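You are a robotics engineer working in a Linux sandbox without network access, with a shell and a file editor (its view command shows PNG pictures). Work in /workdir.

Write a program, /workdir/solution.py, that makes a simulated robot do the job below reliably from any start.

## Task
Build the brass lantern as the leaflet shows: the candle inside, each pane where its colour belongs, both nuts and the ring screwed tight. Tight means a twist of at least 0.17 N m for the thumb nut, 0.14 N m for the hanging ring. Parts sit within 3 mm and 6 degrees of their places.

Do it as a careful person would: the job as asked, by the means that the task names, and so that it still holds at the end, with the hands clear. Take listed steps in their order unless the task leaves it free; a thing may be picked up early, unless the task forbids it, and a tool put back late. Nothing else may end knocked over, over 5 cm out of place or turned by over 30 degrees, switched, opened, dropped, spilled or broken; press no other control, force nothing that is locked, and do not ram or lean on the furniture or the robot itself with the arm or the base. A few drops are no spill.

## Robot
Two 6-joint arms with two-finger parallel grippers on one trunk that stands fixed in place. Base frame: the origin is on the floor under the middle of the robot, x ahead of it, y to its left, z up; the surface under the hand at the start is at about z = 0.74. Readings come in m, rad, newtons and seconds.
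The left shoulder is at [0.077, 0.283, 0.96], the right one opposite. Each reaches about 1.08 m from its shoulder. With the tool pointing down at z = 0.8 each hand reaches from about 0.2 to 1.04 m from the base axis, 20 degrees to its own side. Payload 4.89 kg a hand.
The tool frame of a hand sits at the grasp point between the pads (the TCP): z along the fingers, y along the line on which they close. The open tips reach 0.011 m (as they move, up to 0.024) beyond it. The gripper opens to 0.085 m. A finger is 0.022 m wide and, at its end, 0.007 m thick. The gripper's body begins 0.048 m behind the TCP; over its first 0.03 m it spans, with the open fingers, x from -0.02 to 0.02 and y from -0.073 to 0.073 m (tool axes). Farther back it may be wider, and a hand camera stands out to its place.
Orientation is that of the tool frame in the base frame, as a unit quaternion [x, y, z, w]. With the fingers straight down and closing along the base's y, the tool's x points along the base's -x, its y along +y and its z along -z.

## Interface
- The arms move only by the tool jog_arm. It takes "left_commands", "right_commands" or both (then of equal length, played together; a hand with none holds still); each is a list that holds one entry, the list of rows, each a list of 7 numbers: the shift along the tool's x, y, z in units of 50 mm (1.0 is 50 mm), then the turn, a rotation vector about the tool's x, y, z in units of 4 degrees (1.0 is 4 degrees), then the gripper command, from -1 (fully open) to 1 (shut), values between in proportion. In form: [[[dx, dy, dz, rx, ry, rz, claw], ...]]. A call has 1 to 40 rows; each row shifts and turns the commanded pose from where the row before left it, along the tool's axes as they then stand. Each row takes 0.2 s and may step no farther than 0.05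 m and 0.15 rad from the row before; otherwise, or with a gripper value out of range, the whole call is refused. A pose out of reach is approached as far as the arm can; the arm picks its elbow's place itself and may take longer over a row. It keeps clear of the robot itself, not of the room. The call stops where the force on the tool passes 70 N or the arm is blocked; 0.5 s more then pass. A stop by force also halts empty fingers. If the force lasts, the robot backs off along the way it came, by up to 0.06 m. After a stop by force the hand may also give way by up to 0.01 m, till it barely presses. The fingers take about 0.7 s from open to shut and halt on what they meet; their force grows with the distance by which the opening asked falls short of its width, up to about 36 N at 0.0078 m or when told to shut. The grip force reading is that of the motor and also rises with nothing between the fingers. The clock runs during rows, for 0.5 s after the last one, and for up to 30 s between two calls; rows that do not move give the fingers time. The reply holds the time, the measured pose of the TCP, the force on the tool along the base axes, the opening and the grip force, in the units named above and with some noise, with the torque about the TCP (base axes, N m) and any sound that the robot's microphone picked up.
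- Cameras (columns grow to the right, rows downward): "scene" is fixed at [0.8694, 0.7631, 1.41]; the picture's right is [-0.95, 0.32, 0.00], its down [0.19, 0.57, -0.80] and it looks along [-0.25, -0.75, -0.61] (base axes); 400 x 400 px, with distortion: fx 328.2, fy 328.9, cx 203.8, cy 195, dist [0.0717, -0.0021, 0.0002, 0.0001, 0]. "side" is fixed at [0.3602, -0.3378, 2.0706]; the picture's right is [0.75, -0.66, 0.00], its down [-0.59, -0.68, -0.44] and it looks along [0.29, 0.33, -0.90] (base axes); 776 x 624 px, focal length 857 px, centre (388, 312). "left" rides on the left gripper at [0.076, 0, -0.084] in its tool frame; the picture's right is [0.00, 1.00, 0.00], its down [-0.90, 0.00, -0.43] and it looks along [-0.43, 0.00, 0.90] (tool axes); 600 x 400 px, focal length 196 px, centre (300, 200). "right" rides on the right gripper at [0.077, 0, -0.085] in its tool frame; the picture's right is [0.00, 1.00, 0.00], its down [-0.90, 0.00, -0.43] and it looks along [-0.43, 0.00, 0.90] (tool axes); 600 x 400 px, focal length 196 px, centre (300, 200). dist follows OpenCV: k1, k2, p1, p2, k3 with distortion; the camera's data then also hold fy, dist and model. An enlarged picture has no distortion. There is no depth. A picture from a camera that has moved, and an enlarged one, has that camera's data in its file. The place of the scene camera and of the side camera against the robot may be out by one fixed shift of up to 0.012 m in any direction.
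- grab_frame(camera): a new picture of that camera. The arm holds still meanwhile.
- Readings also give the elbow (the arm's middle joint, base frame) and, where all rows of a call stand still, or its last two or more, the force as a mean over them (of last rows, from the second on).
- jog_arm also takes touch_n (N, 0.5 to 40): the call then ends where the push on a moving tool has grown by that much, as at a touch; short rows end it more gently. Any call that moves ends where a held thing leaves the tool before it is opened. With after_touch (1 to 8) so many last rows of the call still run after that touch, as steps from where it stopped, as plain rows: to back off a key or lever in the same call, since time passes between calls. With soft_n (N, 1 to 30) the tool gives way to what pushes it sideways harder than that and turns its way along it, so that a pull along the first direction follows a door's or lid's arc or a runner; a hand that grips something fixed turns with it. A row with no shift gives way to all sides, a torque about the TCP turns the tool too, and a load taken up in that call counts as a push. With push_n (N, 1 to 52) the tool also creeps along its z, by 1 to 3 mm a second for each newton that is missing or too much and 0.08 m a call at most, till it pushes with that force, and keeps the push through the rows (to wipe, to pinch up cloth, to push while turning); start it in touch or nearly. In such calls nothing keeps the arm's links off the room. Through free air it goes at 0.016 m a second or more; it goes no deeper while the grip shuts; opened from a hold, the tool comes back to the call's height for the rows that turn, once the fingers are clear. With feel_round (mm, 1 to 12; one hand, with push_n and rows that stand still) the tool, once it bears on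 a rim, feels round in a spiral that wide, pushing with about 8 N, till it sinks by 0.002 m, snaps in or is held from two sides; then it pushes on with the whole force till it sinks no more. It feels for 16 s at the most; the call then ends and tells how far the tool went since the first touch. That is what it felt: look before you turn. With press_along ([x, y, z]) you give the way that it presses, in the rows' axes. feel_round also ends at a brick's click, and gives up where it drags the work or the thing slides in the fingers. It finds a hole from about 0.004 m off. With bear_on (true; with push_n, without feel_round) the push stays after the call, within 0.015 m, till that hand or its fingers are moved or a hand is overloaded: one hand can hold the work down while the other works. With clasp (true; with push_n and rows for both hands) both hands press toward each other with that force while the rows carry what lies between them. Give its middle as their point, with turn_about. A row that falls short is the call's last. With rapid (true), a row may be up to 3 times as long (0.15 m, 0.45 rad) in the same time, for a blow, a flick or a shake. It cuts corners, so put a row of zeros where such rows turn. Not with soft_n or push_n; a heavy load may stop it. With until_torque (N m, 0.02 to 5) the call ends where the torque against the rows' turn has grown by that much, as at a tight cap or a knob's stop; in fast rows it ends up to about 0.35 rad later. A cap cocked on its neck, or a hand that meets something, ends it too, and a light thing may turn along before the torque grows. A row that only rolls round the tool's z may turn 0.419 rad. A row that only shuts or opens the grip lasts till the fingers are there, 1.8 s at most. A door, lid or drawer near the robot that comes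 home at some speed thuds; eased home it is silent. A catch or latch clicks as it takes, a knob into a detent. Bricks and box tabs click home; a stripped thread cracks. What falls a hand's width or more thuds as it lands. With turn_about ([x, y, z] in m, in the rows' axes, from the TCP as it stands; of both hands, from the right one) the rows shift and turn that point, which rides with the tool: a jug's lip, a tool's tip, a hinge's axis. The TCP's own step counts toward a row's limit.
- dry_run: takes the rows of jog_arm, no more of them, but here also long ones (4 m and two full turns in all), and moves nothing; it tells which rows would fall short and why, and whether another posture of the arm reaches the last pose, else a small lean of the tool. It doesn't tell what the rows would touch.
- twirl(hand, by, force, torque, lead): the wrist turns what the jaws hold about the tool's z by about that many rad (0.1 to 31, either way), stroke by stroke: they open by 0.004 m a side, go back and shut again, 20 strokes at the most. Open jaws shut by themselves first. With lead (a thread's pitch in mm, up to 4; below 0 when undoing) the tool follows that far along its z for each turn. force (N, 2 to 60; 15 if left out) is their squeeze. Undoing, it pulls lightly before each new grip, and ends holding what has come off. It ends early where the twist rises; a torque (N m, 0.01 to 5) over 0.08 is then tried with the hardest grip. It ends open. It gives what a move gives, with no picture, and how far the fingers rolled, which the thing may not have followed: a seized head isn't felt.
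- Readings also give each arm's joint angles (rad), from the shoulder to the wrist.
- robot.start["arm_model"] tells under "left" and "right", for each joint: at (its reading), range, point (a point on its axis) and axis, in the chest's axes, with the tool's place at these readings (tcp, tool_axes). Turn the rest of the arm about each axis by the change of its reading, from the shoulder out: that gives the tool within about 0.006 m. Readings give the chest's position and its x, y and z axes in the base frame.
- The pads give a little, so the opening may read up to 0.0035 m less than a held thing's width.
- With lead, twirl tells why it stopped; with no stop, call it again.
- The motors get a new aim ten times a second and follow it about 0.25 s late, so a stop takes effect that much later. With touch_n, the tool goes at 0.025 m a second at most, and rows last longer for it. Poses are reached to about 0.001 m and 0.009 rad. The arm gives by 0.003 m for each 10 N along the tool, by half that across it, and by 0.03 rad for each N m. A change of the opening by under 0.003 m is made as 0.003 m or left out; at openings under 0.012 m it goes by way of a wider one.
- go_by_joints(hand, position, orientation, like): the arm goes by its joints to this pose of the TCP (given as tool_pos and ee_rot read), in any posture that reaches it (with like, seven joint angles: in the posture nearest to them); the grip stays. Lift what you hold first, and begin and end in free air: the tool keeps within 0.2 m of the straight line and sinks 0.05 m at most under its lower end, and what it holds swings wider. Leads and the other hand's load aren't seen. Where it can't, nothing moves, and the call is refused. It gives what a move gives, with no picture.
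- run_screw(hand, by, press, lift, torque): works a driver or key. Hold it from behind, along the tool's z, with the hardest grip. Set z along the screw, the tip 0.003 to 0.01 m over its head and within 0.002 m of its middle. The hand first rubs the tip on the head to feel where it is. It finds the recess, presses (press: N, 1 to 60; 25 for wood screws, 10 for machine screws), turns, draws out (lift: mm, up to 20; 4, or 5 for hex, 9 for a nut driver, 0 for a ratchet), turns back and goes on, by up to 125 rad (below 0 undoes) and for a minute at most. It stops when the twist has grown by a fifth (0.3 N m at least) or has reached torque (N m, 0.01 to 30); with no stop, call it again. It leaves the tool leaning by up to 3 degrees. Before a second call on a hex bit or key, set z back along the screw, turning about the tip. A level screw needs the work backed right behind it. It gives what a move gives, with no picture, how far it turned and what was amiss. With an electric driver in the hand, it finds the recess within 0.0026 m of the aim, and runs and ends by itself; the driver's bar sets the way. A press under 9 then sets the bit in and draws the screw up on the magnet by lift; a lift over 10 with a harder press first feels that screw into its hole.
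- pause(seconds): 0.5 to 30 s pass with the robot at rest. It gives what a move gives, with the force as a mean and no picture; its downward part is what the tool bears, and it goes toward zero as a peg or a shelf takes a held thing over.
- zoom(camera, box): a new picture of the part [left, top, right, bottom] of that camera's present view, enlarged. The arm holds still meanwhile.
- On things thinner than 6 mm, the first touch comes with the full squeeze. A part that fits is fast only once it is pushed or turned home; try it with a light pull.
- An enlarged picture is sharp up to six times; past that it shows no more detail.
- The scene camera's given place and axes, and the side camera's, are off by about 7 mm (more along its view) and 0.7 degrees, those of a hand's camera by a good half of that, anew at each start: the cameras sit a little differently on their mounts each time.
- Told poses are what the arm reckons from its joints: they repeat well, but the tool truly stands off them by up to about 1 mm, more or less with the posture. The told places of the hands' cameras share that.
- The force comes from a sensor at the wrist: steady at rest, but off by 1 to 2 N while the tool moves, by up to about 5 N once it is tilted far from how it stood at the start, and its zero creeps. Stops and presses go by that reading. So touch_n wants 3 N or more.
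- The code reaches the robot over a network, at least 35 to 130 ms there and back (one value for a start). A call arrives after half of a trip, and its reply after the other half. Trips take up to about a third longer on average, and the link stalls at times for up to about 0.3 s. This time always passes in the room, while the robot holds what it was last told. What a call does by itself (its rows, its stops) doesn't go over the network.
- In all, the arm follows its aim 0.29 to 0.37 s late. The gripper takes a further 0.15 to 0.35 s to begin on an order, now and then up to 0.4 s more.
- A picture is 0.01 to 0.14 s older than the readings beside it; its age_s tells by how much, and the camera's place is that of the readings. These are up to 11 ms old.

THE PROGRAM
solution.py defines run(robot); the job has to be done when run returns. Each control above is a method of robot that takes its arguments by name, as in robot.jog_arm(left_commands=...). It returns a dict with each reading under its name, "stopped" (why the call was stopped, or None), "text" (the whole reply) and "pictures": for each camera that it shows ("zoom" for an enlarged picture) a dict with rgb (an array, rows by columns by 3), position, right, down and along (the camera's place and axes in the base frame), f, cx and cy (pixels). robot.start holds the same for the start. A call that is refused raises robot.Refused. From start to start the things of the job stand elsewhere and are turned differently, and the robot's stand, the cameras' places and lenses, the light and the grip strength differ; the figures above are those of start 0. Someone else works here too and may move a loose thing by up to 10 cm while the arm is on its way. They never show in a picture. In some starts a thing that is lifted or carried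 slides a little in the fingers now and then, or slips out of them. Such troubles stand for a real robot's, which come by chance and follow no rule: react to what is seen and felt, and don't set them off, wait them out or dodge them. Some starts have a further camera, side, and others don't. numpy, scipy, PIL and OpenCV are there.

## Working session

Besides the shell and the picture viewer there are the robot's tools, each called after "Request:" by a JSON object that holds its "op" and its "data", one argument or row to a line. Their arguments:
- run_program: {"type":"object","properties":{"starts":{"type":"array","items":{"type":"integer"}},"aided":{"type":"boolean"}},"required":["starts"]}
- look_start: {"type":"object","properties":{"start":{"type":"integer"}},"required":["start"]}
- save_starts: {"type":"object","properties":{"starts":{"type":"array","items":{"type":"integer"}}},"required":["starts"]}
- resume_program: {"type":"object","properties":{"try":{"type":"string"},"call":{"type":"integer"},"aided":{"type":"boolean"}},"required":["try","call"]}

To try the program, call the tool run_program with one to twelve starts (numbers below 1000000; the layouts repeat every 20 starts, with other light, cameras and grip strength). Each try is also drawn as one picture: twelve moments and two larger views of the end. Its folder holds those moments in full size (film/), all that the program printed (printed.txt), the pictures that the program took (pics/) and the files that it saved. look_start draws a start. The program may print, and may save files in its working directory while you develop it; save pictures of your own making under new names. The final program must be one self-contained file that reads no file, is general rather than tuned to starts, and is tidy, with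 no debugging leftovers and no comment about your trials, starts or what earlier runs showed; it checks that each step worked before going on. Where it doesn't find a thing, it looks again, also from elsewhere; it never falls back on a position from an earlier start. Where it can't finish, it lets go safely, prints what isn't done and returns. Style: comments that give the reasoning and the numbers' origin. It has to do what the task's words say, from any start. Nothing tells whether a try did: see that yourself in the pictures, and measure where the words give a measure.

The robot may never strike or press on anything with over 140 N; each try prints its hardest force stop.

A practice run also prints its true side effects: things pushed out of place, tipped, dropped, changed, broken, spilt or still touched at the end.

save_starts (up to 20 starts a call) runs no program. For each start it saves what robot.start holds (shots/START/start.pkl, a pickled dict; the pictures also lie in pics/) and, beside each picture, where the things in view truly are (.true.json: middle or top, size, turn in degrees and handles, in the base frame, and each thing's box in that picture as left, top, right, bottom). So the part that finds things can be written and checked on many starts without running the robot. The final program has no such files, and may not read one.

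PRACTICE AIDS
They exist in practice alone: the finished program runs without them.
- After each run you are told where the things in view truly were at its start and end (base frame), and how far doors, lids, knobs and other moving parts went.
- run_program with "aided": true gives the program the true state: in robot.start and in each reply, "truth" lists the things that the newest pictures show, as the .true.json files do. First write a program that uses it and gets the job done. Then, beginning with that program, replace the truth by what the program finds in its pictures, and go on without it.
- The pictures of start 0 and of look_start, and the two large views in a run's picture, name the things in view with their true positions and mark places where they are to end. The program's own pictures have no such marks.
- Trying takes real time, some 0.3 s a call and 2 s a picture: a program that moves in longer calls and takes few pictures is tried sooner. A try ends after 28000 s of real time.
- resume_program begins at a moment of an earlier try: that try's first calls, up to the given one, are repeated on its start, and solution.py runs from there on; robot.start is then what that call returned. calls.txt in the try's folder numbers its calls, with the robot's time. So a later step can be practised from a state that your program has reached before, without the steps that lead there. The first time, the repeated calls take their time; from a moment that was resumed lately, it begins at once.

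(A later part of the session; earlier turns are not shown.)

```bash
cd /workdir; cat src/g_job.py
```

```text
# ---------------------------------------------------------------- the job

def slots(degrees):
    """The places of the two panes that face this way and the opposite way in the frame."""
    return [flat(0, 0, 0, np.radians(a)) @ flat(SLOT_OUT, 0, DECK, np.pi / 2) for a in (degrees, degrees + 180)]


# The leaflet's steps. It shows like colours opposite each other, and from the stud on the left to
# the one on the right, which is anticlockwise seen from above: red, green, blue.
STEPS = [(candle, None, [flat(0, 0, DECK)]),
         (pane, "red", slots(30)),
         (pane, "green", slots(90)),
         (pane, "blue", slots(150)),
         (roof, None, [flat(0, 0, EAVES)]),
         (nut, None, [flat(x, 0, EAVES + EAR) for x in (STUD_OUT, -STUD_OUT)]),
         (ring, None, [flat(0, 0, EAVES + ROOF_KNOB)])]
STATIONS = [(0.60, 0.45), (0.82, 0.45), (0.78, 0.12), (0.60, 0.12)]     # each hand's half of the table
# For each attempt at a step: how far the stations are moved ahead, and how the cameras are turned.
VIEWPOINTS = [(0, 0), (-0.03, 0), (0, 0.7), (0, -0.7), (0.04, 0), (-0.06, 0.3)]
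ON_FLATS = (3, 0, 3, 0, 3, 0)   # between flat pads a part can slide two ways and turn about one (mm, degrees)
ON_ROUND = (3, 1, 3, 1, 3, 1)   # held by a round place or by its edges, it can also roll a little
PITCH = 1 * MM                  # of the M6 studs
SPARE_TWIST = 0.04              # N m over what is asked: three times the noise of the torque less its zero


class Job(Scene):
    def __init__(self, robot):
        super().__init__([Hand(robot, "left"), Hand(robot, "right")])
        self.wanted = [Thing(kind, None, colour) for kind, colour, places in STEPS for _ in places]
        self.calibrated = False
        self.sure = False       # whether the scene is as believed
        self.lowered = None     # the part last lowered into a place, and that place, till it is seen there
        self.slack = None       # a part that sits on its stud but is not yet tight
        self.twists = {}        # each part that is screwed down, with the twist that it took
        # A picture that gives the arithmetic nothing to work on ends in a ValueError.
        self.troubles = (Trouble, robot.Refused, ValueError)

    def build(self):
        for kind, colour, places in STEPS:
            places = list(places)
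            while places:
                self.insist(self.add, kind, colour, places)
                if self.slack:
                    self.insist(self.screw)
        for hand in self.hands:
            hand.park()

    def report(self):
        for part, twist in self.twists.items():
            print(f"The {part} took {twist:.2f} N m ({part.kind.tight} is asked).")
        loose = [part for part, twist in self.twists.items() if twist < part.kind.tight]
        undone = [f"screw the {part} tight" for part in (*loose, self.slack) if part]
        undone += [f"put in the {part}" for part in self.wanted]
        print(f"Not done: {'; '.join(undone)}." if undone else "The lantern is built.")

    def insist(self, step, *args):
        """Does a step. After any trouble the hands withdraw and look over the table again."""
        for attempt in range(len(VIEWPOINTS)):
            try:
                if not self.sure:
                    self.withdraw(keep=(pane,))
                    self.survey(*VIEWPOINTS[attempt])
                    self.sure = True
                return step(*args)
            except self.troubles as trouble:
                TRACE("TROUBLE", trouble)
                self.sure = False
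                if attempt == len(VIEWPOINTS) - 1:
                    raise
                print(f"Looking again, because {trouble}.")

    def withdraw(self, keep=()):
        """Gets both hands clear and puts back what they hold, except for upright things of the kinds to keep."""
        for hand in self.hands:
            if not hand.thing and hand.aim[2, 3] < CRUISE - 0.01:
                hand.open(hand.width + RELEASE)
            hand.move(*hand.way_up(hand.aim), step=0.015)
        for hand in self.hands:
            hand.park()
        for hand in self.hands:
            if hand.thing and not (hand.thing.kind in keep and hand.thing.upright):
                self.set_down(hand)
                hand.park()

    # ---- finding the things

    def survey(self, ahead, yaw):
        """Finds all things."""
        views = []
        for hand in self.hands:
            if not hand.thing:
                hand.open(FULL_OPEN)
                for x, y in STATIONS:
                    hand.travel(hand.drawn_in(hanging((x + ahead, hand.sign * y + 0.05, CRUISE), yaw)))
                    views.append(hand.look())
                hand.park()
        TRACE("survey", views)
        self.find_lantern(views)
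        if any(hand.thing for hand in self.hands):
            return
        survey, known, kinds = Survey(views), [self.lantern, *self.fitted()], [t.kind for t in self.wanted]
        survey.hide(*known)
        count = len(known)
        # Large things first, as they hide small ones. Nothing small is wider than 66 mm.
        survey.find([kind for kind in kinds if kind is roof], known)
        survey.find([rack, rack], known)
        if pane in kinds:
            # Once the work has begun, a pane may have fallen and lean beside its slot, so more is asked.
            survey.find_panes(known, 0.58 if self.loose else 0.4)
        for colour in GLASS:
            missing = sum(t.colour == colour for t in self.wanted) - sum(t.colour == colour for t in known[count:])
            for _ in range(missing):
                # It may lie on a rack, so only the other panes are blanked.
                whole = Survey(views)
                whole.hide(*(t for t in known if t.kind is pane))
                whole.find_fallen(colour, known)
                survey.hide(known[-1])
        survey.find([kind for kind in kinds if kind in (candle, nut, ring)], known, widest=0.066)
        self.loose, self.clutter, self.inland = known[count:], survey.clutter(), survey.inland
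        TRACE("found", self, views)

    def find_lantern(self, views):
        """The frame is looked for where it was, and else all over the table."""
        if self.lantern:
            quality, T = settle(views, self.lantern.kind, self.lantern.pose, outlines(self.fitted()))
            TRACE("lantern", quality, show(inv(self.lantern.pose) @ T))
        if not self.lantern or quality < 0.45:
            found = []
            Survey(views).find([self.lantern.kind if self.lantern else frame], found)
            if not found:
                raise Trouble("the frame was not found")
            self.lantern = self.lantern or found[0]
            T = min((found[0].pose @ turn for turn in frame.turns), key=lambda T: norm(T - self.lantern.pose))
        self.lantern.pose = T
        for hand in [] if self.calibrated else self.hands[::-1]:
            views = []
            for yaw in np.radians([-80, 0, 80]):
                # The fingertips stay 8 cm over the studs.
                (hand.go if views else hand.travel)(hand.drawn_in(hanging((*T[:2, 3], 0.98), yaw)))
                views.append(hand.look(self.lantern.corners))
            hand.park()
            miss, self.lantern.pose = calibrate(hand, views, self.lantern.pose)
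            TRACE("calibrated", hand.side, miss, show(inv(told_mount(hand.side)) @ hand.mount))
            if miss > 1.5:
                raise Trouble(f"the {hand.side} camera's pictures of the frame disagree by {miss:.1f} pixels")
        self.calibrated = True

    def locate(self, thing, hand, tool):
        """Corrects a thing's pose by a close picture from the given pose of the tool, and gives the picture."""
        self.other(hand).park()
        hand.travel(hand.drawn_in(tool))
        view, others = hand.look(thing.corners), outlines(self.things(but=thing))
        if thing.kind is pane and thing.pose[2, 2] > 0.999:
            # It may lean in its slot by 3 degrees; the fingers will straighten it about its foot.
            quality, T = follow([view], PANE, thing.pose, (3, 3, 0, 2, 0, 3), others, thing.pose)
            TRACE("locate", view, thing, T, others, quality)
            T = flat(*T[:3, 3], yaw_of(T))
        else:
            quality, T = settle([view], thing.kind, thing.pose, others)
            TRACE("locate", view, thing, T, others, quality)
        if quality < 0.4:
            raise Trouble(f"the {thing} is not where it was")
        thing.pose = T
        return view

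    # ---- taking a part

    def fetch(self, parts, places):
        """Takes one of these alike parts with a hand that can put it in, and moves its place to the head
        of the list. Where that can't be done yet, it stands the part up or moves it to a better spot."""
        kind = parts[0].kind

        def into(*places):
            return lambda hand, G, points: min(self.placing(hand, kind, G, place, points)[0] for place in places)

        if not parts[0].upright:
            return self.stand_up(parts[0], into(*places) if kind is pane else None)
        ways = {(part, i): self.choose(part, into(place))
                for part in parts if part.upright for i, place in enumerate(places)}
        # Of two alike parts, each gets the place that leaves the best way for the other.
        plans = [[pair for pair in zip(parts, order) if pair in ways] for order in permutations(range(len(places)))]
        pairs = min(plans, key=lambda plan: sum(ways[pair][0] for pair in plan))
        part, i = min(pairs, key=lambda pair: ways[pair][0])
        _, hand, _, G = ways[part, i]
        TRACE("plan", str(part), i, round(ways[part, i][0], 1), hand and hand.side)
        if hand:
            places.insert(0, places.pop(i))
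            if kind is roof:
                # The roof will hide the frame from this hand's camera, so it looks first, from the same pose.
                _, place = self.placing(hand, kind, G, places[0], self.obstacles(but=part))
                self.locate(self.lantern, hand, raised(self.lantern.pose @ place @ G, kind.entry + HOVER))
            self.pick(part, into(places[0]))
        elif kind is pane:
            raise Trouble(f"no hand can both take the {part} and put it in")
        else:
            spot = self.free_spot(part)
            hand, G = self.pick(part, lambda hand, G, points: self.setting(hand, kind, G, spot, points)[0])
            _, part.pose = self.setting(hand, kind, G, spot, self.obstacles())
            self.set_down(hand)

    def pick(self, thing, onward):
        """Takes a thing in the way that best suits what is then to be done, and gives the hand and its
        grasp. Where the close look leaves less than 8 mm of room, the way is chosen once more."""
        for _ in range(2):
            _, hand, turn, G = self.choose(thing, onward)
            if not hand:
                raise Trouble(f"no hand can get at the {thing}")
            thing.pose = thing.pose @ turn
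            up = uphill((thing.pose @ G)[:3, 1])
            hand.open(thing.width + APPROACH)
            self.locate(thing, hand, shifted(thing.pose @ G, 0.055 * up))
            if hand.clearance(thing.pose @ G, thing.width + APPROACH, self.obstacles(but=thing)) > 0.008:
                break
        hand.creep(shifted(thing.pose @ G, 0.025 * up), thing.pose @ G)
        hand.shut(thing.width)
        self.loose.remove(thing)
        hand.thing, hand.held = thing, inv(G)
        # Gently till a pane is out of its slot, so as not to drag the rack along.
        hand.go(shifted(hand.aim, 0.025 * up), step=0.008, rest=0)
        hand.rise()
        return hand, G

    def set_down(self, hand):
        """A held thing's pose tells where it is to be set down; unless changed, that is where it came from."""
        thing = hand.thing
        hand.travel(raised(thing.pose @ inv(hand.held), 0.025))
        if not hand.move(raised(hand.aim, -0.035), step=0.002, rest=0, touch_n=4):
            raise Trouble(f"the {thing} did not meet the table")
        hand.let_go(thing.width + APPROACH)
        self.loose.append(thing)
        hand.rise()

    def stand_up(self, thing, then=None):
        """One hand takes a lying thing across its foot and the other takes it from that hand by its top.
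        That hand stands it on the table, unless the cost of something else to be done with it is given."""
        kind, spot = thing.kind, self.free_spot(thing)

        def onward(hand, G, points):
            taker = self.other(hand)
            cost, _, K = meeting(hand, taker, thing, G)
            return cost + (then(taker, K, points) if then else self.setting(taker, kind, K, spot, points)[0])

        giver, G = self.pick(thing, onward)
        taker = self.other(giver)
        _, T, K = meeting(giver, taker, thing, G)
        giver.travel(T @ G)
        own = giver.look(apply(T, kind.shape.corners))
        quality, T = follow([own], kind.shape, own.tool @ giver.held, ON_ROUND, (), own.tool, own.tool[:3, ::2].T)
        TRACE("in giver", own, Thing(kind, own.tool @ giver.held), T, (), quality)
        giver.held = inv(own.tool) @ T
        taker.open(kind.grip[0] + APPROACH)
        taker.travel(backed(T @ K, 0.12))
        try:
            taker.go(backed(T @ K, 0.05))
            view, fingers = taker.look(apply(T, kind.shape.corners)), [(own.gripper, own.tool)]
            quality, M = follow([view], kind.shape, T, (3, 3, 3, 1, 1, 1), fingers, axes=view.camera[:3, :2].T)
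            TRACE("from taker", view, Thing(kind, T), M, fingers, quality)
            if quality < 0.35:
                raise Trouble(f"the {taker.side} hand does not see the {thing} in the other")
            taker.creep(backed(M @ K, 0.03), M @ K)
            taker.shut(kind.grip[0])
        except Trouble:
            taker.open(kind.grip[0] + APPROACH)
            taker.go(backed(taker.aim, 0.08), step=0.02)
            raise
        giver.let_go(thing.width + APPROACH)
        _, thing.pose = self.setting(taker, kind, K, spot, self.obstacles())
        taker.thing, taker.held = thing, inv(K)
        giver.go(backed(giver.aim, 0.07), step=0.02, rest=0)
        giver.park()
        if not then:
            self.set_down(taker)

    # ---- putting it in

    def add(self, kind, colour, places):
        """Puts such a part into one of the places, and strikes that place off the list."""
        name = Thing(kind, None, colour)
        for _ in range(4):
            if any(hand.thing for hand in self.hands):
                break
            parts = [t for t in self.loose if str(t) == str(name)][:len(places)]
            if len(parts) < len(places) and self.lowered:
                # What is neither on the table nor in a hand may be in its place after all.
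                if any(self.sits(hand, *self.lowered, kind.thread) for hand in self.hands):
                    return self.record(places)
            if not parts:
                raise Trouble(f"no {name} was found")
            self.fetch(parts, places)
        for hand in self.hands:
            for i, place in enumerate(places if hand.thing else []):
                cost, place = self.placing(hand, kind, inv(hand.held), place, self.obstacles())
                if cost < NO_WAY:
                    places.insert(0, places.pop(i))
                    self.put_in(hand, place)
                    return self.record(places)
        raise Trouble(f"the {name} can't be brought to its place")

    def record(self, places):
        """Notes that the part last lowered is in the first of the places."""
        (part, place), self.lowered = self.lowered, None
        del places[0], self.wanted[0]
        if part.kind is roof:
            self.lantern.kind = roofed_frame
        else:
            self.built[part] = place
        self.slack = part if part.kind.thread else None

    def over(self, hand, place, height):
        """The tool's pose that holds the part this high over its place."""
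        return raised(self.lantern.pose @ place, height) @ inv(hand.held)

    def height(self, hand, place):
        return (hand.pose @ hand.held - self.lantern.pose @ place)[2, 3]

    def put_in(self, hand, place):
        part, watcher = hand.thing, self.other(hand)
        kind, hover = part.kind, part.kind.entry + HOVER
        # Fast till the part is 15 mm over the lantern's top; the second hand comes only after the first.
        clear = self.lantern.corners[:, 2].max() + 0.015 - (TABLE + place[2, 3])
        hand.travel(hand.drawn_in(self.over(hand, place, clear)))
        goal = self.over(hand, place, hover)
        watcher.open(FULL_OPEN)
        watcher.travel(self.watch_post(watcher, Thing(kind, goal @ hand.held), goal))
        self.lowered = (part, place)
        if hand.move(raised(goal, 0.01), goal, step=0.005, touch_n=4):
            # The part may have slid down in the fingers; the pictures will tell.
            hand.go(raised(hand.aim, HOVER))
        for _ in range(3):
            self.line_up(hand, place, hover)
            if self.lower(hand, place):
                break
            hand.go(raised(hand.aim, hover - self.height(hand, place)), step=0.01)
        else:
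            raise Trouble(f"the {part} does not go in")
        hand.let_go(kind.grip[0] + RELEASE)
        hand.rise()
        if not (self.seen(watcher, part, place, kind.thread) or self.sits(hand, part, place, kind.thread)):
            raise Trouble(f"the {part} is not seen in its place")

    def line_up(self, hand, place, hover):
        """Corrects the hand till the part hangs over its place. Poses are reached only to about
        1 mm, so what is left under 0.8 mm is made good on the way down."""
        for _ in range(3):
            self.measure(hand)
            goal = self.over(hand, place, hover)
            miss = inv(goal @ hand.held) @ hand.aim @ hand.held
            TRACE("miss", show(miss))
            if norm(miss[:2, 3]) < 0.0008 and norm(rotvec(miss)) < 0.012 and miss[2, 3] > -0.003:
                return
            hand.go(raised(goal, 0.01), step=0.012, rest=0)
            hand.creep(goal)

    def measure(self, hand):
        """Finds the lantern as the working hand sees it, and how the part sits in the fingers. The
        watching hand's picture gives the depth."""
        kind, T = hand.thing.kind, hand.aim @ hand.held
        corners = apply(T, kind.shape.corners)
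        around = T[:3, 3] + 0.04 * np.array([[1, 1, 0], [1, -1, 0], [-1, 1, 0], [-1, -1, 0], [0, 0, -1]])
        own = hand.look(np.vstack([corners, around]))
        T, fingers = own.tool @ hand.held, [(own.gripper, own.tool)]
        hiding = outlines(self.fitted()) + [(kind.shape, T)] + fingers
        if kind is not roof:
            quality, F = follow([own], self.lantern.kind.shape, self.lantern.pose, (2, 2, 0, 0, 0, 1), hiding)
            TRACE("own", own, self.lantern, F, hiding, quality)
            if quality < 0.35:
                raise Trouble("the lantern is not where it was")
            self.lantern.pose = F
        side = self.watch(self.other(hand), corners, hiding)
        hiding = outlines([self.lantern, *self.fitted()]) + fingers
        slack = ON_ROUND if kind is roof else ON_FLATS
        quality, M = follow([own, side], kind.shape, T, slack, hiding, own.tool, own.tool[:3, ::2].T)
        TRACE("held", [own, side], Thing(kind, T), M, hiding, quality)
        if quality < 0.3:
            raise Trouble(f"the {hand.thing} is not seen in the fingers")
        hand.held = inv(own.tool) @ M

    def watch(self, watcher, points, hiding):
        """A close picture of these points. Each arm's told pose may be a millimetre out, so the
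        camera's pose is taken from a picture of the whole lantern."""
        view = watcher.look(self.lantern.corners)
        quality, F = follow([view], self.lantern.kind.shape, self.lantern.pose, (1, 1, 1, 0.1, 0.1, 0.2), hiding)
        TRACE("side", view, self.lantern, F, hiding, quality)
        if quality < 0.35:
            raise Trouble("the lantern is not where it was")
        view = watcher.look(points)
        view.tool = self.lantern.pose @ inv(F) @ view.tool
        return view

    def lower(self, hand, place):
        """Feels the part down: gently into the groove or onto the stud, faster along it, gently home.
        Tells whether it came to rest nearer to its seat than to the rim, and within 8 mm of it."""
        kind = hand.thing.kind
        hand.go(self.over(hand, place, kind.entry + HOVER - 0.001), rest=0)
        stages = [(kind.entry - 0.005, 0.002, 5), (0.008, 0.005, 8)] if kind is pane else []
        for height, step, touch in stages + [(kind.thread - 0.005, 0.002, 5)]:
            if hand.move(self.over(hand, place, height), step=step, rest=0, touch_n=touch):
                break
        TRACE("touch", round(self.height(hand, place) / MM, 1))
        if self.height(hand, place) > kind.thread + 0.002:
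            # A chamfer guides it in, but only under a push that makes the arm give sideways.
            hand.move(raised(hand.aim, kind.thread - 0.005 - self.height(hand, place)), step=0.002, rest=0, touch_n=10)
            TRACE("pushed", round(self.height(hand, place) / MM, 1))
        return abs(self.height(hand, place) - kind.thread) < min((kind.entry - kind.thread) / 2, 0.008)

    def seen(self, watcher, part, place, height):
        """Whether the watching hand's picture shows the part at this height over its place: within
        the task's 3 mm, or half the run of its thread. Nothing can sink below its seat, so an outline
        that seems up to 5 mm lower has only caught the inner edge of a pane's border."""
        shape, others = part.kind.shape, [t for t in self.things(but=part) if t is not self.lantern]
        T = raised(self.lantern.pose @ place, height)
        view = self.watch(watcher, apply(T, shape.corners), outlines(others) + [(shape, T)])
        quality, M = follow([view], shape, T, (0.3, 0.3, 3, 0, 0, 0), outlines(self.things(but=part)), axes=[UP])
        TRACE("seen", view, Thing(part.kind, T), M, outlines(self.things(but=part)), quality)
        half_run = part.kind.thread / 2
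        return quality > 0.3 and -(half_run or 0.005) < (M - T)[2, 3] < (half_run or 0.003)

    def sits(self, watcher, part, place, height):
        """As seen, for a hand that has yet to go and look."""
        worker = self.other(watcher)
        worker.park()
        watcher.open(FULL_OPEN)
        watcher.travel(self.watch_post(watcher, Thing(part.kind, self.lantern.pose @ place), worker.aim))
        return self.seen(watcher, part, place, height)

    # ---- screwing

    def screw(self):
        """Screws the slack part tight, and checks that it has gone all the way down."""
        part = self.slack
        kind = part.kind
        hand, G, start, stroke = self.turning(part)
        hand.open(kind.clear)
        start = inv(self.lantern.pose) @ start
        self.find_turn(hand, raised(self.lantern.pose @ start @ flat(0, 0, 0, -stroke / 2) @ G, 0.05))
        twist = self.tighten(hand, G, self.lantern.pose @ start, stroke)
        hand.open(kind.clear)
        self.find_turn(hand, raised(hand.aim, 0.05))
        if not any(self.sits(watcher, part, self.built[part], 0) for watcher in (self.other(hand), hand)):
            raise Trouble(f"the {part} is tight but not seen down on its seat")
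        self.twists[part], self.slack = twist, None

    def find_turn(self, hand, tool):
        """Finds the lantern afresh, as turning may shift it, and the way that the slack part faces."""
        part = self.slack
        view = self.locate(self.lantern, hand, tool)
        if not part.kind.round:
            others, shape = outlines(self.things(but=part)), part.kind.shape
            guesses = [raised(T, h) for T in spun(part.pose, shape, range(0, 180, 6)) for h in (0, part.kind.thread)]
            T = match([view], shape, guesses, 0.002, others=others)
            T = fit([view], shape, T, (1, 1, 3, 0, 0, 5), others=others)
            TRACE("turn", view, part, T, others, likeness([view], shape, T, others))
            if likeness([view], shape, T, others) < 0.3:
                raise Trouble(f"the {part} is not seen on its stud")
            self.built[part] = self.built[part] @ flat(0, 0, 0, yaw_of(inv(part.pose) @ T))
            self.fitted()

    def tighten(self, hand, G, start, stroke):
        """Fast strokes till the part meets its seat, then small steps, as a stop by torque makes the
        wrist spring back. Ends when three steps have met enough twist, or after twenty on the seat
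        (1.4 rad), when the pads only slip and the grip can do no more. Gives the greatest twist."""
        part = self.slack
        kind = part.kind
        row = ROW if G[2, 2] < -0.999 else ROW / 2      # only a pure roll may pass 0.15 rad a row

        def turn(a, b, sink, **options):
            """From angle a to b of the stroke; the fingers bear down by `sink`, so that the thread catches."""
            angles = np.linspace(a, b, int(abs(b - a) / row - 0.01) + 2)[1:]
            return hand.play([raised(start @ flat(0, 0, 0, -c) @ G, -sink) for c in angles], **options)

        angle = yaw_of(inv(part.pose) @ start) % kind.period
        tool = start @ flat(0, 0, 0, -angle) @ G
        hand.go(hand.drawn_in(raised(tool, 0.05)))
        hand.creep(hand.drawn_in(raised(tool, 0.025)), tool)
        zero = hand.twist
        left, careful, twists = 2 * np.pi * (kind.thread / PITCH + 4), 2, []
        hand.shut(kind.grip[0])
        while left > 0:
            before = angle
            if careful:
                angle = min(angle + 0.07, stroke)
                stopped = turn(before, angle, 0.0007)
                TRACE("twist", round(hand.twist - zero, 3), round(left, 2))
                if hand.twist - zero < kind.tight / 2:
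                    careful -= 1
                else:
                    twists.append(hand.twist - zero)
                    enough = sum(twist > kind.tight + SPARE_TWIST for twist in twists)
                    if enough == 3 or twists[-1] > 2 * kind.tight or len(twists) == 20:
                        return max(twists)
            else:
                stopped = turn(before, stroke, 0.0007, until_torque=0.1)
                angle = np.pi + wrap(yaw_of(start) - yaw_of(hand.aim @ inv(G)) - np.pi + 0.2) - 0.2
                if stopped and "torque" in stopped:
                    stopped, careful = None, 5
            # A small step counts as half a radian, so that pads which only slip end the loop too.
            left -= max(angle - before, 0.5)
            if angle > stroke - 0.02 and not stopped:
                hand.open(kind.clear)
                stopped = turn(angle, angle % kind.period, 0)
                angle %= kind.period
                hand.trim(hand.pose)
                hand.shut(kind.grip[0])
            if stopped:
                raise Trouble(f"the {hand.side} hand was stopped: {stopped}")
        raise Trouble(f"the {part} turns without getting tight")


def run(robot):
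    robot = Spy(robot)  #DEV
    job = Job(robot)
    try:
        job.build()
    except job.troubles as trouble:
        print(f"Giving up, because {trouble}.")
        try:
            job.withdraw()
        except job.troubles as trouble:
            print(f"The hands are not clear, because {trouble}.")
    job.report()
```

```bash
cd /workdir; cat src/d_hand.py src/f_plan.py
```

```text
# ---------------------------------------------------------------- the arms

DOWN = pose(rotvec=(0, np.pi, 0))
FULL_OPEN = 0.085
STRETCH = 0.81      # of the 0.817 m that upper arm and forearm span when straight
ROLL = 2.8          # the last joint ends at 3.05 rad
CRUISE = 1.06       # with the TCP this high, the fingers and what they hold clear the lantern by 4 cm
NO_WAY = 100.0      # the cost of what can't be done


class Trouble(Exception):
    """A step did not work."""


def hanging(p, yaw=0.0, lean=0.0):
    """The fingers pointing down, leaning about the line on which they close. At yaw 0 the camera
    is on the robot's side."""
    return flat(*p, yaw) @ DOWN @ pose(rotvec=(0, lean, 0))


def raised(T, by):
    return shifted(T, by * UP)


def backed(T, by):
    """The tool drawn back along its fingers."""
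    return T @ pose((0, 0, -by))


def squeeze(gap):
    """The cost of passing a thing this closely: none at 15 mm, 1 at 10 mm, 4 at 5 mm. Places are
    known to 2 mm, so less is no way."""
    return max(0.03 / gap - 2, 0) if gap > 0.002 else NO_WAY


class Arm:
    """What an arm can reach and the room that it needs. The lengths are those of the robot's arm model."""

    def __init__(self, side):
        self.side = side
        self.sign = 1 if side == "left" else -1
        self.base = np.array([0.06, 0.42 * self.sign, 0.96])    # where the first two axes meet
        self.barred = []    # poses on the way to which the hand has met something

    def joints(self, T):
        """For this pose of the tool: the three joints of the wrist, from the hand back, seen from the base."""
        wrist = T[:3, 3] - 0.242 * T[:3, 2] - self.base
        bearing = np.arctan2(wrist[1], wrist[0]) + self.sign * np.arcsin(min(0.134 / norm(wrist[:2]), 1))
        across = np.array([-np.sin(bearing), np.cos(bearing), 0])
        knee = wrist - 0.1 * unit(np.cross(T[:3, 2], across))
        return wrist, knee, knee + self.sign * 0.134 * across

    def posture(self, T):
        """The arm's bearing, the span of upper arm and forearm, and the last joint's angle."""
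        wrist, knee, span = self.joints(T)
        x, y, _ = (knee - wrist) @ T[:3, :3]
        return np.arctan2(span[1], span[0]), norm(span), np.arctan2(y, x)

    def strain(self, T):
        """The cost of a pose: about 1 each for full stretch, a wrist near its end, and 10 cm on the
        other arm's side, where the trunk leaves it little room; 3 for a pose like a barred one."""
        _, span, roll = self.posture(T)
        beyond = -self.sign * T[1, 3]
        if not 0.33 < span <= STRETCH or abs(roll) > ROLL or beyond > 0.22:
            return NO_WAY
        barred = sum(norm(T - U) < 0.1 for U in self.barred)
        return max(span - 0.77, 0) / 0.03 + (roll / 2.4) ** 2 + max(beyond, 0) / 0.1 + 3 * barred

    def drawn_in(self, T):
        """The pose, brought as much nearer to the shoulder as reach asks."""
        while self.posture(T)[1] > STRETCH:
            T = shifted(T, 0.003 * unit((self.base - T[:3, 3]) * [1, 1, 0]))
        return T

    def way_up(self, T, step=0.04):
        """Poses from T up to cruising height, as straight as reach allows."""
        rise = CRUISE - T[2, 3]
        steps = int(np.ceil(rise / step))
        return [T] + [self.drawn_in(raised(T, rise * (i + 1) / steps)) for i in range(steps)]

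    def clearance(self, T, width, points):
        """The least gap between these points and the gripper, its camera, the wrist and the forearm
        (rods of 45 mm radius), at T and on the way down to it."""
        gripper, gaps = Shape(gripper_shape(width).solids + CAMERA_BOX), [0.05]
        around = points[np.linalg.norm((points - T[:3, 3])[:, :2], axis=1) < 0.2]
        for U in self.way_up(T, 0.01):
            around = around[around[:, 2] > U[2, 3] - 0.05]
            near = apply(inv(U), around)
            near = near[(np.abs(near - [0.02, 0, -0.1]) < [0.11, 0.1, 0.15]).all(1)]
            if len(near):
                gaps.append(gripper.distance(near).min())
        wrist, knee, span = self.joints(T)
        along = (0.425 ** 2 - 0.392 ** 2 + norm(span) ** 2) / (2 * norm(span))
        elbow = along * unit(span) + np.sqrt(0.425 ** 2 - along ** 2) * unit(np.cross(np.cross(span, UP), span))
        for a, b in ((wrist, knee), (knee, span), (span, elbow)):
            away = points - self.base - a
            foot = np.clip(away @ (b - a) / norm(b - a) ** 2, 0, 1)[:, None] * (b - a)
            gaps.append(np.linalg.norm(away - foot, axis=1).min(initial=1) - 0.045)
        return min(gaps)

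    def easiest(self, poses, width, rise, points):
        """Of these poses, from each of which the tool has to go straight up by `rise`, the one that
        costs least, as (cost, index)."""
        best = (NO_WAY, 0)
        for cost, i in sorted((max(self.strain(T), self.strain(raised(T, rise))), i) for i, T in enumerate(poses)):
            if cost >= best[0]:
                break
            best = min(best, (cost + squeeze(self.clearance(poses[i], width, points)), i))
        return best

    def between(self, A, B, step):
        """Poses from A to B. Lean and yaw change evenly, the yaw the way round that the wrist allows."""
        ends = []
        for T in (A, B):
            axis = np.cross(-UP, T[:3, 2])
            lean = unit(axis) * np.arctan2(norm(axis), -T[2, 2])
            bearing, _, roll = self.posture(T)
            yaw = bearing + roll + wrap(yaw_of(pose(rotvec=-lean) @ T @ DOWN) - bearing - roll)
            ends.append(np.r_[T[:3, 3], lean, yaw])
        change = ends[1] - ends[0]
        n = int(np.ceil(max(norm(change[:3]) / step, (norm(change[3:6]) + abs(change[6])) / 0.14, 1e-6)))
        states = [ends[0] + change * (i + 1) / n for i in range(n)]
        return [pose(s[:3], s[3:6]) @ flat(0, 0, 0, s[6]) @ DOWN for s in states]


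class Hand(Arm):
    """An arm's motions, its fingers and its camera."""

    def __init__(self, robot, side):
        super().__init__(side)
        self.robot = robot
        self.mount = told_mount(side)
        self.claw = -1.0
        self.thing = None       # what the fingers hold
        self.held = None        # its pose in the tool frame
        self.note(robot.start)
        self.aim = self.pose    # the commanded pose, from which rows count

    def note(self, reply):
        self.pose = pose(reply[self.side + "_tool_pos"], Rotation.from_quat(reply[self.side + "_ee_rot"]).as_rotvec())
        self.width = reply[self.side + "_gripper_width"]
        self.twist = reply[self.side + "_torque"][2]
        return reply

    def play(self, poses, **options):
        """Runs through the poses, one a row. Tells why it stopped, or None."""
        for done in range(0, len(poses), 40):
            chain = [self.aim] + poses[done:done + 40]
            steps = [inv(A) @ B for A, B in zip(chain, chain[1:])]
            rows = [[*np.r_[S[:3, 3] / 0.05, np.degrees(rotvec(S)) / 4].round(6).tolist(), self.claw] for S in steps]
            reply = self.note(self.robot.jog_arm(**{self.side + "_commands": [rows]}, **options))
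            stopped = reply["stopped"] or ("out of reach" if "short by" in reply["text"] else None)
            self.aim = self.pose if stopped else chain[-1]
            if self.thing and (self.width < 0.001 or "left the tool" in (stopped or "")):
                lost, self.thing = self.thing, None
                raise Trouble(f"the {lost} slipped out of the {self.side} hand")
            if stopped:
                return stopped
        return None

    def move(self, *goals, step=0.048, rest=2, **options):
        """Goes through the goals and rests for some rows, since the arm follows its aim late."""
        poses = [self.aim]
        for goal in goals:
            poses += self.between(poses[-1], goal, step)
        return self.play(poses[1:] + poses[-1:] * rest, **options)

    def go(self, *goals, **options):
        """A move through free air, which must not be stopped."""
        stopped = self.move(*goals, **options)
        if stopped:
            raise Trouble(f"the {self.side} hand was stopped: {stopped}")

    def creep(self, *goals):
        """A slow move close to things, which ends at the first touch."""
        if self.move(*goals, step=0.005, touch_n=4):
            self.barred.append(goals[-1])
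            raise Trouble(f"the {self.side} hand met something on its way")

    def travel(self, goal):
        """Up to cruising height, across, and down to the goal."""
        self.go(*self.way_up(self.aim)[1:], *self.way_up(goal)[::-1])

    def rise(self):
        self.go(*self.way_up(self.aim))

    def park(self):
        """Out of the other arm's way, over the near edge of the table."""
        place = hanging((0.45, 0.52 * self.sign, CRUISE))
        if norm((place - self.aim)[:3, 3]) > 0.02:
            self.travel(place)

    def open(self, width):
        claw = float(np.clip(1 - 2 * width / FULL_OPEN, -1, 1))
        if claw != self.claw:
            self.claw = claw
            self.play([self.aim])

    def shut(self, width):
        """Closes on something that should be this wide. The pads give by up to 3.5 mm."""
        self.open(0.0)
        if not max(width - 0.005, 0.001) < self.width < width + 0.003:
            raise Trouble(f"the {self.side} hand closed to {self.width / MM:.1f} mm instead of {width / MM:.0f} mm")

    def let_go(self, width):
        self.thing = None
        self.open(width)

    def look(self, points=None):
        """A picture, enlarged so that these points just fit in (it is sharp up to six times)."""
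        if points is None:
            picture = self.robot.grab_frame(camera=self.side)["pictures"][self.side]
        else:
            p = apply(inv(self.aim @ self.mount), points)
            uv = 196 * p[:, :2] / np.maximum(p[:, 2:], 0.02) + [300, 200]
            low, high = uv.min(0) - 8, uv.max(0) + 8
            half = np.clip(np.ceil(((high - low) / [6, 4]).max()), 17, 100) * np.array([3, 2])
            middle = np.clip(np.rint((low + high) / 2), half, [600, 400] - half)
            box = [int(c) for c in (*(middle - half), *(middle + half))]
            picture = self.robot.zoom(camera=self.side, box=box)["pictures"]["zoom"]
        view = View(picture, self)
        self.trim(view.tool)
        return view

    def trim(self, measured):
        """Keeps the aim true to where the free tool comes to rest. Poses are reached only to about
        1 mm, part of which is chance, so half of the difference is taken as lasting."""
        off = inv(self.aim) @ measured
        self.aim = self.aim @ pose(off[:3, 3] / 2, rotvec(off) / 2)


# ---------------------------------------------------------------- choosing hands and grasps

LEANS = np.radians([0, 8, -8, 15, -15, 22, -22])
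ROW = np.radians(15)
ANY_TURN = [flat(0, 0, 0, i * ROW) for i in range(24)]
APPROACH = 0.018    # the fingers come down this much wider than the thing
RELEASE = 0.012     # and let it go by this much, which the posts and the candle leave room for
HOVER = 0.005       # a part is lined up this far above where it first meets the lantern


def grasp(tool, lowest, width):
    """The tool, slid along its fingers till the lowest corner of their tips (22 by 7.5 mm each)
    is at the given height."""
    corners = [(x, y * (w / 2 + 0.0075), fingertip(w))
               for x in (-0.011, 0.011) for y in (-1, 1) for w in (width, width + APPROACH)]
    return backed(tool, (apply(tool, corners)[:, 2].min() - lowest) / tool[2, 2])


def upright_grasp(kind, yaw=0.0, lean=0.0, tips=None):
    """In the part's own frame. A leaning finger crosses the part's axis 10 mm above its tip."""
    tips = kind.grip[1] if tips is None else tips
    return grasp(hanging((0, 0, tips + 0.01), yaw, lean), tips, kind.grip[0])


def uphill(axis):
    """The steepest way up at right angles to the axis."""
    return unit(UP - axis[2] * axis)


def grasps(thing):
    """The ways to take a thing as it rests, each as its cost, the turns that leave the thing alike,
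    and the tool's pose in the thing so turned."""
    kind, out = thing.kind, []
    if thing.upright:
        # The roof's knob is round, so the fingers can close on it from any side.
        yaws = np.radians(np.arange(0, 180, 30) if kind is roof else [0])
        return [(abs(lean) / 0.2, kind.turns, upright_grasp(kind, yaw, lean)) for lean in LEANS for yaw in yaws]
    # Across it, near its foot. The hand may lean along it, and roll round it unless it is a pane.
    ends, along, rolls = [UPRIGHT], [kind.side_grip[1]], LEANS[:5]
    if kind is pane:
        ends, along, rolls = [UPRIGHT, END_OVER_END], np.array([35, 54, 15]) * MM, [0]
    for end, z, side, lean, roll in product(ends, along, (1, -1), LEANS, rolls):
        T = thing.pose @ end
        y = side * (unit(np.cross(T[:3, 2], UP)) if thing.prone else T[:3, 1])
        tool = pose(apply(T, (0, 0, z)))
        tool[:3, :3] = np.transpose([np.cross(uphill(y), y), y, -uphill(y)])
        # The tips must get 3 mm past its widest place and stay 2 mm off the table. At a pane, which
        # is only 4 mm thick, that place is the lower edge, and less has to do.
        widest, past, lowest = tool[:3, 3], 0.003, TABLE + 0.002
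        if kind is pane:
            widest = widest - thing.prone * 0.024 * np.sign(T[2, 0]) * T[:3, 0]
            past, lowest = 0.001, max(TABLE + 0.0005, widest[2] - 0.01)
        tool = grasp(tool @ pose(rotvec=(0, lean, 0)) @ pose(rotvec=(roll, 0, 0)), lowest, thing.width)
        if apply(inv(tool), widest)[2] < fingertip(thing.width) - past:
            out.append(((abs(lean) + abs(roll)) / 0.2, [end], inv(T) @ tool))
    return sorted(out, key=first)


def meeting(giver, taker, thing, G):
    """For handing over a thing that was taken lying with the grasp G: the cost, the thing's pose and
    the taker's grasp. The hands lean alike, each to its own side, well above the lantern."""
    kind, tips = thing.kind, thing.kind.side_grip[2]
    lean = np.arccos(-G[2, 2]) / 2
    tilted = pose((0.5, 0, 1.1), (-taker.sign * lean, 0, 0)) @ pose((0, 0, -tips))
    T = min((tilted @ turn for turn in ANY_TURN), key=lambda T: (T @ G)[2, 2])
    fingers = apply(G, Shape(gripper_shape(thing.width).solids + CAMERA_BOX).wire)
    options = []
    for yaw in (0, np.pi):
        K = upright_grasp(kind, yaw, tips=tips)
        gap = min(Shape(gripper_shape(w).solids + CAMERA_BOX).distance(apply(inv(K), fingers)).min()
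                  for w in (kind.grip[0], kind.grip[0] + APPROACH))
        options.append((giver.strain(T @ G) + taker.strain(T @ K) + squeeze(gap), T, K))
    return min(options, key=first)


class Scene:
    """Where everything is believed to be, and the choices that follow from it."""

    def __init__(self, hands):
        self.hands = hands
        self.lantern = None                 # the frame; once the roof is on, the two as one
        self.built = {}                     # the other parts in it, each with its pose in the frame
        self.loose = []                     # racks and parts on the table
        self.clutter = np.zeros((0, 3))
        self.inland = None

    def other(self, hand):
        return self.hands[hand is self.hands[0]]

    def fitted(self):
        """The parts in the lantern, at the poses that follow from the lantern's."""
        for part, place in self.built.items():
            part.pose = self.lantern.pose @ place
        return list(self.built)

    def things(self, but=None):
        return [t for t in [self.lantern, *self.fitted(), *self.loose] if t is not but]

    def obstacles(self, but=None):
        """Points on the edges of all things, and on the racks' tops, on which a finger would find room."""
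        points = [apply(t.pose, t.kind.shape.wire) for t in self.things(but)]
        top = grid(1, 0.1, [(0.11, 0, 0), (0, 0.03, 0)]) + 0.026 * UP
        return np.vstack([self.clutter, *points, *(apply(t.pose, top) for t in self.loose if t.kind is rack)])

    def choose(self, thing, onward):
        """The cheapest way to take the thing, as (cost, hand, turn, grasp); onward(hand, grasp, obstacles)
        is the cost of what is then to be done with it. A pane leaves its rack after 18 mm."""
        best, points = (NO_WAY, None, None, None), self.obstacles(but=thing)
        for (cost, turns, G), hand in product(grasps(thing), self.hands):
            if cost < best[0]:
                tools = [thing.pose @ turn @ G for turn in turns]
                taking, i = hand.easiest(tools, thing.width + APPROACH, 0.025, points)
                if cost + taking < best[0]:
                    best = min(best, (cost + taking + onward(hand, G, points), hand, turns[i], G), key=first)
        return best

    def placing(self, hand, kind, G, place, points):
        """The cost of putting a part, held with the grasp G, into this place of the lantern, and
        the place in that one of its alike turns which suits the hand best. A thread takes any turn."""
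        places = [place @ turn for turn in (ANY_TURN if kind.thread else kind.turns)]
        cost, i = hand.easiest([self.lantern.pose @ p @ G for p in places], kind.grip[0] + RELEASE,
                               kind.entry + HOVER + 0.01, points)
        return cost, places[i]

    def free_spot(self, thing):
        """A place on the table that both hands reach, with room round it for the gripper."""
        radius = np.linalg.norm(thing.kind.shape.corners[:, :2], axis=1).max()
        cells = (np.abs(PLAN - (0.6, 0)) < (0.18, 0.19)).all(-1) & (self.inland > radius + 0.03)
        spots, points = PLAN[::5, ::5][cells[::5, ::5]], self.obstacles(but=thing)[:, :2]
        room = np.array([np.linalg.norm(points - spot, axis=1).min() for spot in spots])
        best = (np.minimum(room, 0.12) - 0.1 * np.linalg.norm(spots - (0.58, 0), axis=1)).argmax()
        if room[best] < radius + 0.015:
            raise Trouble(f"there is no room to set the {thing} down")
        return flat(*spots[best], TABLE)

    def setting(self, hand, kind, G, spot, points):
        """As placing, for standing it on a spot on the table."""
        poses = [spot @ turn for turn in ANY_TURN]
        cost, i = hand.easiest([T @ G for T in poses], kind.grip[0] + APPROACH, 0.025, points)
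        return cost, poses[i]

    def watch_post(self, hand, thing, worker):
        """The pose from which the idle hand's camera sees most of the thing, across the sight of
        the working hand, whose tool is at `worker`. From 0.36 m away the two grippers stay apart."""
        shape, points = thing.kind.shape, self.obstacles()
        target = np.r_[thing.middle[:2], max(thing.middle[2], TABLE + 0.1)]
        hiding = outlines(self.things()) + [(gripper_shape(thing.width), worker)]
        options = []
        for bearing in np.radians(np.arange(60, 136, 15)):
            T = hanging((0, 0, 0), hand.sign * (bearing - np.pi), np.radians(-40))
            sight = T[:3, :3] @ [-np.sin(0.26), 0, np.cos(0.26)]    # past the fingers
            eye = target - 0.36 * sight
            T = hand.drawn_in(shifted(T, eye - (T @ hand.mount)[:3, 3]))
            if hand.strain(T) < NO_WAY and hand.clearance(T, FULL_OPEN, points) > 0.03:
                edge, share, outer = shape.samples(apply(inv(thing.pose), eye), 0.002)
                seen = np.sum(outer & ~behind(eye, apply(thing.pose, shape.point(edge, share)), hiding))
                across = abs(np.cross(unit(sight * [1, 1, 0]), unit(worker[:3, 0] * [1, 1, 0]))[2])
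                options.append((-seen * (0.5 + across) / (4 + hand.strain(T)), T))
        if not options:
            raise Trouble(f"the {hand.side} hand finds no place to watch from")
        return min(options, key=first)[1]

    def turning(self, part):
        """The best way to screw a part down in clockwise strokes: the hand, its grasp, the pose that
        this grasp would fit at the start of a stroke, and the stroke's angle."""
        kind, points, options = part.kind, self.obstacles(but=part), []
        starts = [part.pose @ inv(turn) for turn in ANY_TURN]
        for hand, lean in product(self.hands, LEANS[:5]):
            G = upright_grasp(kind, 0, lean, kind.grip[1] + kind.thread)
            good = [hand.strain(T @ G) < NO_WAY and hand.clearance(T @ G, kind.clear, points) > 0.002 for T in starts]
            rows = [(good[i:] + good[:i] + [False]).index(False) - 1 for i in range(len(good))]
            i, stroke = int(np.argmax(rows)), max(rows) * ROW
            # A stroke must get past the turn after which the fingers fit the part again.
            if stroke > max(kind.period, 1.0):
                middle = starts[i] @ flat(0, 0, 0, -stroke / 2) @ G
                options.append((abs(lean) / 0.2 + hand.strain(middle) - stroke, hand, G, starts[i], stroke))
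        if not options:
            raise Trouble(f"no hand can turn the {part}")
        return min(options, key=first)[1:]
```

```bash
cd /workdir; cat tools/replay.py tools/final.sh tools/build.sh src/z_dev.py; ls runs; ls runs/023_start512359 runs/023_start512359/pics | head -40
```

```text
"""Replays the first survey of a final-build run from its saved pictures."""
import sys,glob,json,re
src=''.join(open(f).read() for f in sorted(glob.glob('/workdir/src/[a-h]_*.py')))
exec(src)
np.set_printoptions(precision=3,suppress=True,linewidth=200)
def show(T): return f'{T[:3,3]*1000} {np.degrees(rotvec(T))}'
QUIET=[False]
def TRACE(tag,*a):
    if tag in('pane','fallen','spot') and not QUIET[0]: print(tag,*a)
def picture(f):
    j=json.load(open(f[:-4]+'.json')); j['rgb']=cv2.imread(f)[...,::-1].copy(); return j
class FakeHand(Hand):
    def __init__(s,side,files):
        Arm.__init__(s,side); s.mount=told_mount(side); s.thing=None; s.width=.085; s.files=files; s.aim=hanging((.5,0,1.06))
    def open(s,w): pass
    def travel(s,g): pass
    def go(s,*g,**k): pass
    def park(s): pass
    def look(s,points=None): return View(picture(s.files.pop(0)),s)
def replay(run):
    files=[f for f in sorted(glob.glob(run+'/pics/*.png')) if not f.split('/')[-1].startswith('000')]
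    job=Job.__new__(Job); Scene.__init__(job,[FakeHand('left',files),FakeHand('right',files)])
    job.wanted=[Thing(kind,None,colour) for kind,colour,places in STEPS for _ in places]; job.calibrated=False
    job.survey(0,0); return job
if __name__=='__main__':
    job=replay(sys.argv[1])
    for t in job.things(): print(t,t.upright,show(t.pose),t.middle)
#!/bin/bash
cd /workdir; cat src/[a-h]_*.py | grep -v '#DEV$' | grep -v '^ *TRACE(' > solution.py; python3 -m py_compile solution.py && python3 -m pyflakes solution.py 2>/dev/null | head
grep -n "TRACE\|Spy\|OVERDO\|show(" solution.py; awk 'length>120 {print FNR": "length}' solution.py; wc -l solution.py
#!/bin/bash
cd /workdir; cat src/[a-h]_*.py src/z_dev.py $1 > solution.py; python3 -m py_compile solution.py && python3 -m pyflakes solution.py 2>/dev/null | head


# ======================================================================== development hooks
import pickle, time, json
_log=open('log.txt','w',buffering=1)
def log(*a): print(*a,file=_log)
np.set_printoptions(precision=2, suppress=True, linewidth=220)
def show(T): return f'{T[:3,3]*1000} {np.degrees(rotvec(T))}'
_count=[0]
def dump(view, tag, items=()):
    _count[0]+=1; name=f'{_count[0]:03d}_{tag}'
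    im=cv2.convertScaleAbs(view.image[...,::-1],alpha=1.25); im=cv2.resize(im,None,fx=1.5,fy=1.5,interpolation=cv2.INTER_CUBIC)
    for shape,T,others in items:
        l,n,o=view.edges(shape,T,others,8)
        for u,oo in zip(view.project(apply(T,l)),o): cv2.circle(im,tuple(np.round(((u+.5)*1.5-.5)*16).astype(int)),14,(255,0,255) if oo else (255,255,0),-1,cv2.LINE_AA,4)
    cv2.imwrite(name+'.jpg',im,[cv2.IMWRITE_JPEG_QUALITY,88])
    if not hasattr(view,'saved'):
        view.saved=name
        pickle.dump(dict(view.picture,width=view.width,side=view.hand.side,mount=view.hand.mount,poses=[T for _,T,_ in items],truth=view.truth),open(name+'.pkl','wb'))
    return name
def TRACE(tag,*a):
    if tag=='survey':
        for v in a[0]: dump(v,'survey')
    elif tag=='found':
        log('FOUND','; '.join(f"{t}{'' if t.upright else ' LYING'} {t.middle[:2]*1000}" for t in a[0].things()))
    elif len(a)==5 and isinstance(a[1],Thing):
        views,thing,T,others,q=a; views=views if isinstance(views,list) else [views]
        names=[dump(v,tag.replace(' ','')+'_'+thing.kind.name,[(thing.kind.shape,T,others)]) for v in views]
        log(tag.upper(),names[0],thing,'q',round(float(q),2),[round(float(likeness([v],thing.kind.shape,T,others)),2) for v in views] if len(views)>1 else '','moved',show(inv(thing.pose)@T))
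    else: log(tag.upper(),*a)
_vinit=View.__init__
def _vi(self,picture,hand):
    _vinit(self,picture,hand); self.picture=picture; self.width=hand.width; self.truth=getattr(hand.robot,'truth',None)
View.__init__=_vi
LIMIT=[1000,1900]
class Spy:
    def __init__(s,robot): s.r=robot; s.start=robot.start; s.Refused=robot.Refused; s.truth=robot.start.get('truth'); s.n=0; s.t0=time.time()
    def __getattr__(s,name):
        def call(**kw):
            r=getattr(s.r,name)(**kw); s.n+=1; s.last=r
            if s.n>LIMIT[0] or (r.get('time') or 0)>LIMIT[1]: log('GUARD'); raise RuntimeError('guard')
            if r.get('truth') is not None: s.truth=r['truth']
            if name not in('zoom','grab_frame'):
                side='left' if 'left_commands' in kw or kw.get('hand')=='left' else 'right'
                opt={k:v for k,v in kw.items() if not k.endswith('_commands')}
                rows=len(kw[side+'_commands'][0]) if side+'_commands' in kw else ''
                if name=='pause': log(f"    [{s.n}] pause L F={np.array(r['left_contact_force'])} Tz={r['left_torque'][2]}  R F={np.array(r['right_contact_force'])} Tz={r['right_torque'][2]}")
                elif side+'_tool_pos' in r:
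                    log(f"    [{s.n}] {name} {side[0]} {rows} {opt or ''} t={r.get('time')} p={np.array(r[side+'_tool_pos'])*1000} F={np.array(r[side+'_contact_force'])} T={np.array(r[side+'_torque'])} w={r[side+'_gripper_width']*1000:.1f} q7={r[side+'_joint angles'][-1]}"+(f" STOP {r['stopped'][:110]}" if r['stopped'] else ''))
                for l in r['text'].split('\n'):
                    if l and not l.startswith(('time:','left_','right_','chest','left joints allow','right joints allow','truth')) and l!=r['stopped'] and 'stopped in row' not in l: log('       >>',l[:400])
            return r
        return call
def OVERDO(hand,turn,angle,stroke,zero): pass
def truth_things(truth):
    out=[]
    for t in truth:
        n=t['name']; x,y,z=t['centre']; a=np.radians(t['yaw'])
        if n=='hanging ring': out.append(('ring',RING,flat(x,y,.748,a)@pose(rotvec=[np.radians(105.6),0,0])@pose([0,0,-.024])))
        elif n=='pane rack': out.append(('rack',RACK,flat(x,y,TABLE,a)))
        elif n.endswith('pane'): out.append((n,PANE,flat(x,y,TABLE+RACK_FLOOR,a)))
        elif n in('lantern frame','lantern roof','pillar candle','thumb nut'): out.append((n.split()[1],dict(frame=FRAME,roof=ROOF,candle=CANDLE,nut=NUT)[n.split()[1]],flat(x,y,TABLE,a)))
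    return out
002_start18
003_start18
004_start10
005_start18
005_start6
006_start8
007_start12
007_start13
007_start15
008_start1
008_start12
008_start13
008_start15
009_start12
010_start20
010_start21
010_start22
010_start23
010_start24
010_start25
010_start26
010_start27
010_start28
010_start29
010_start30
010_start31
011_start32
011_start33
011_start34
011_start35
011_start36
011_start37
011_start38
011_start39
012_start21
012_start26
012_start32
012_start38
013_start23
013_start28
013_start32
013_start38
014_start41
014_start48
014_start52
014_start55
015_start103
015_start108
015_start112
015_start118
016_start41
016_start42
016_start45
016_start46
017_start41
017_start42
017_start45
017_start46
018_start120
018_start124
018_start127
018_start129
018_start131
018_start135
018_start136
018_start138
019_start135
020_start135
020_start143
020_start148
020_start152
021_start201
021_start222
021_start245
021_start266
021_start290
021_start313
021_start334
021_start357
021_start379
021_start404
021_start418
021_start435
022_start505
022_start520
022_start543
022_start567
022_start588
022_start609
022_start631
022_start652
022_start676
022_start698
022_start702
022_start724
023_start130266
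023_start277750
023_start351934
023_start408881
023_start48213
023_start512359
023_start633115
023_start704128
023_start818472
023_start900003
023_start90417
023_start967798
runs/023_start512359:
calls.txt
film
film.png
pics
printed.txt
solution.py

runs/023_start512359/pics:
000_left.json
000_left.png
000_right.json
000_right.png
000_scene.json
000_scene.png
000_side.json
000_side.png
008_left.json
008_left.png
010_left.json
010_left.png
013_left.json
013_left.png
015_left.json
015_left.png
019_right.json
019_right.png
021_right.json
021_right.png
024_right.json
024_right.png
026_right.json
026_right.png
031_zoom.json
031_zoom.png
033_zoom.json
033_zoom.png
036_zoom.json
036_zoom.png
040_zoom.json
```

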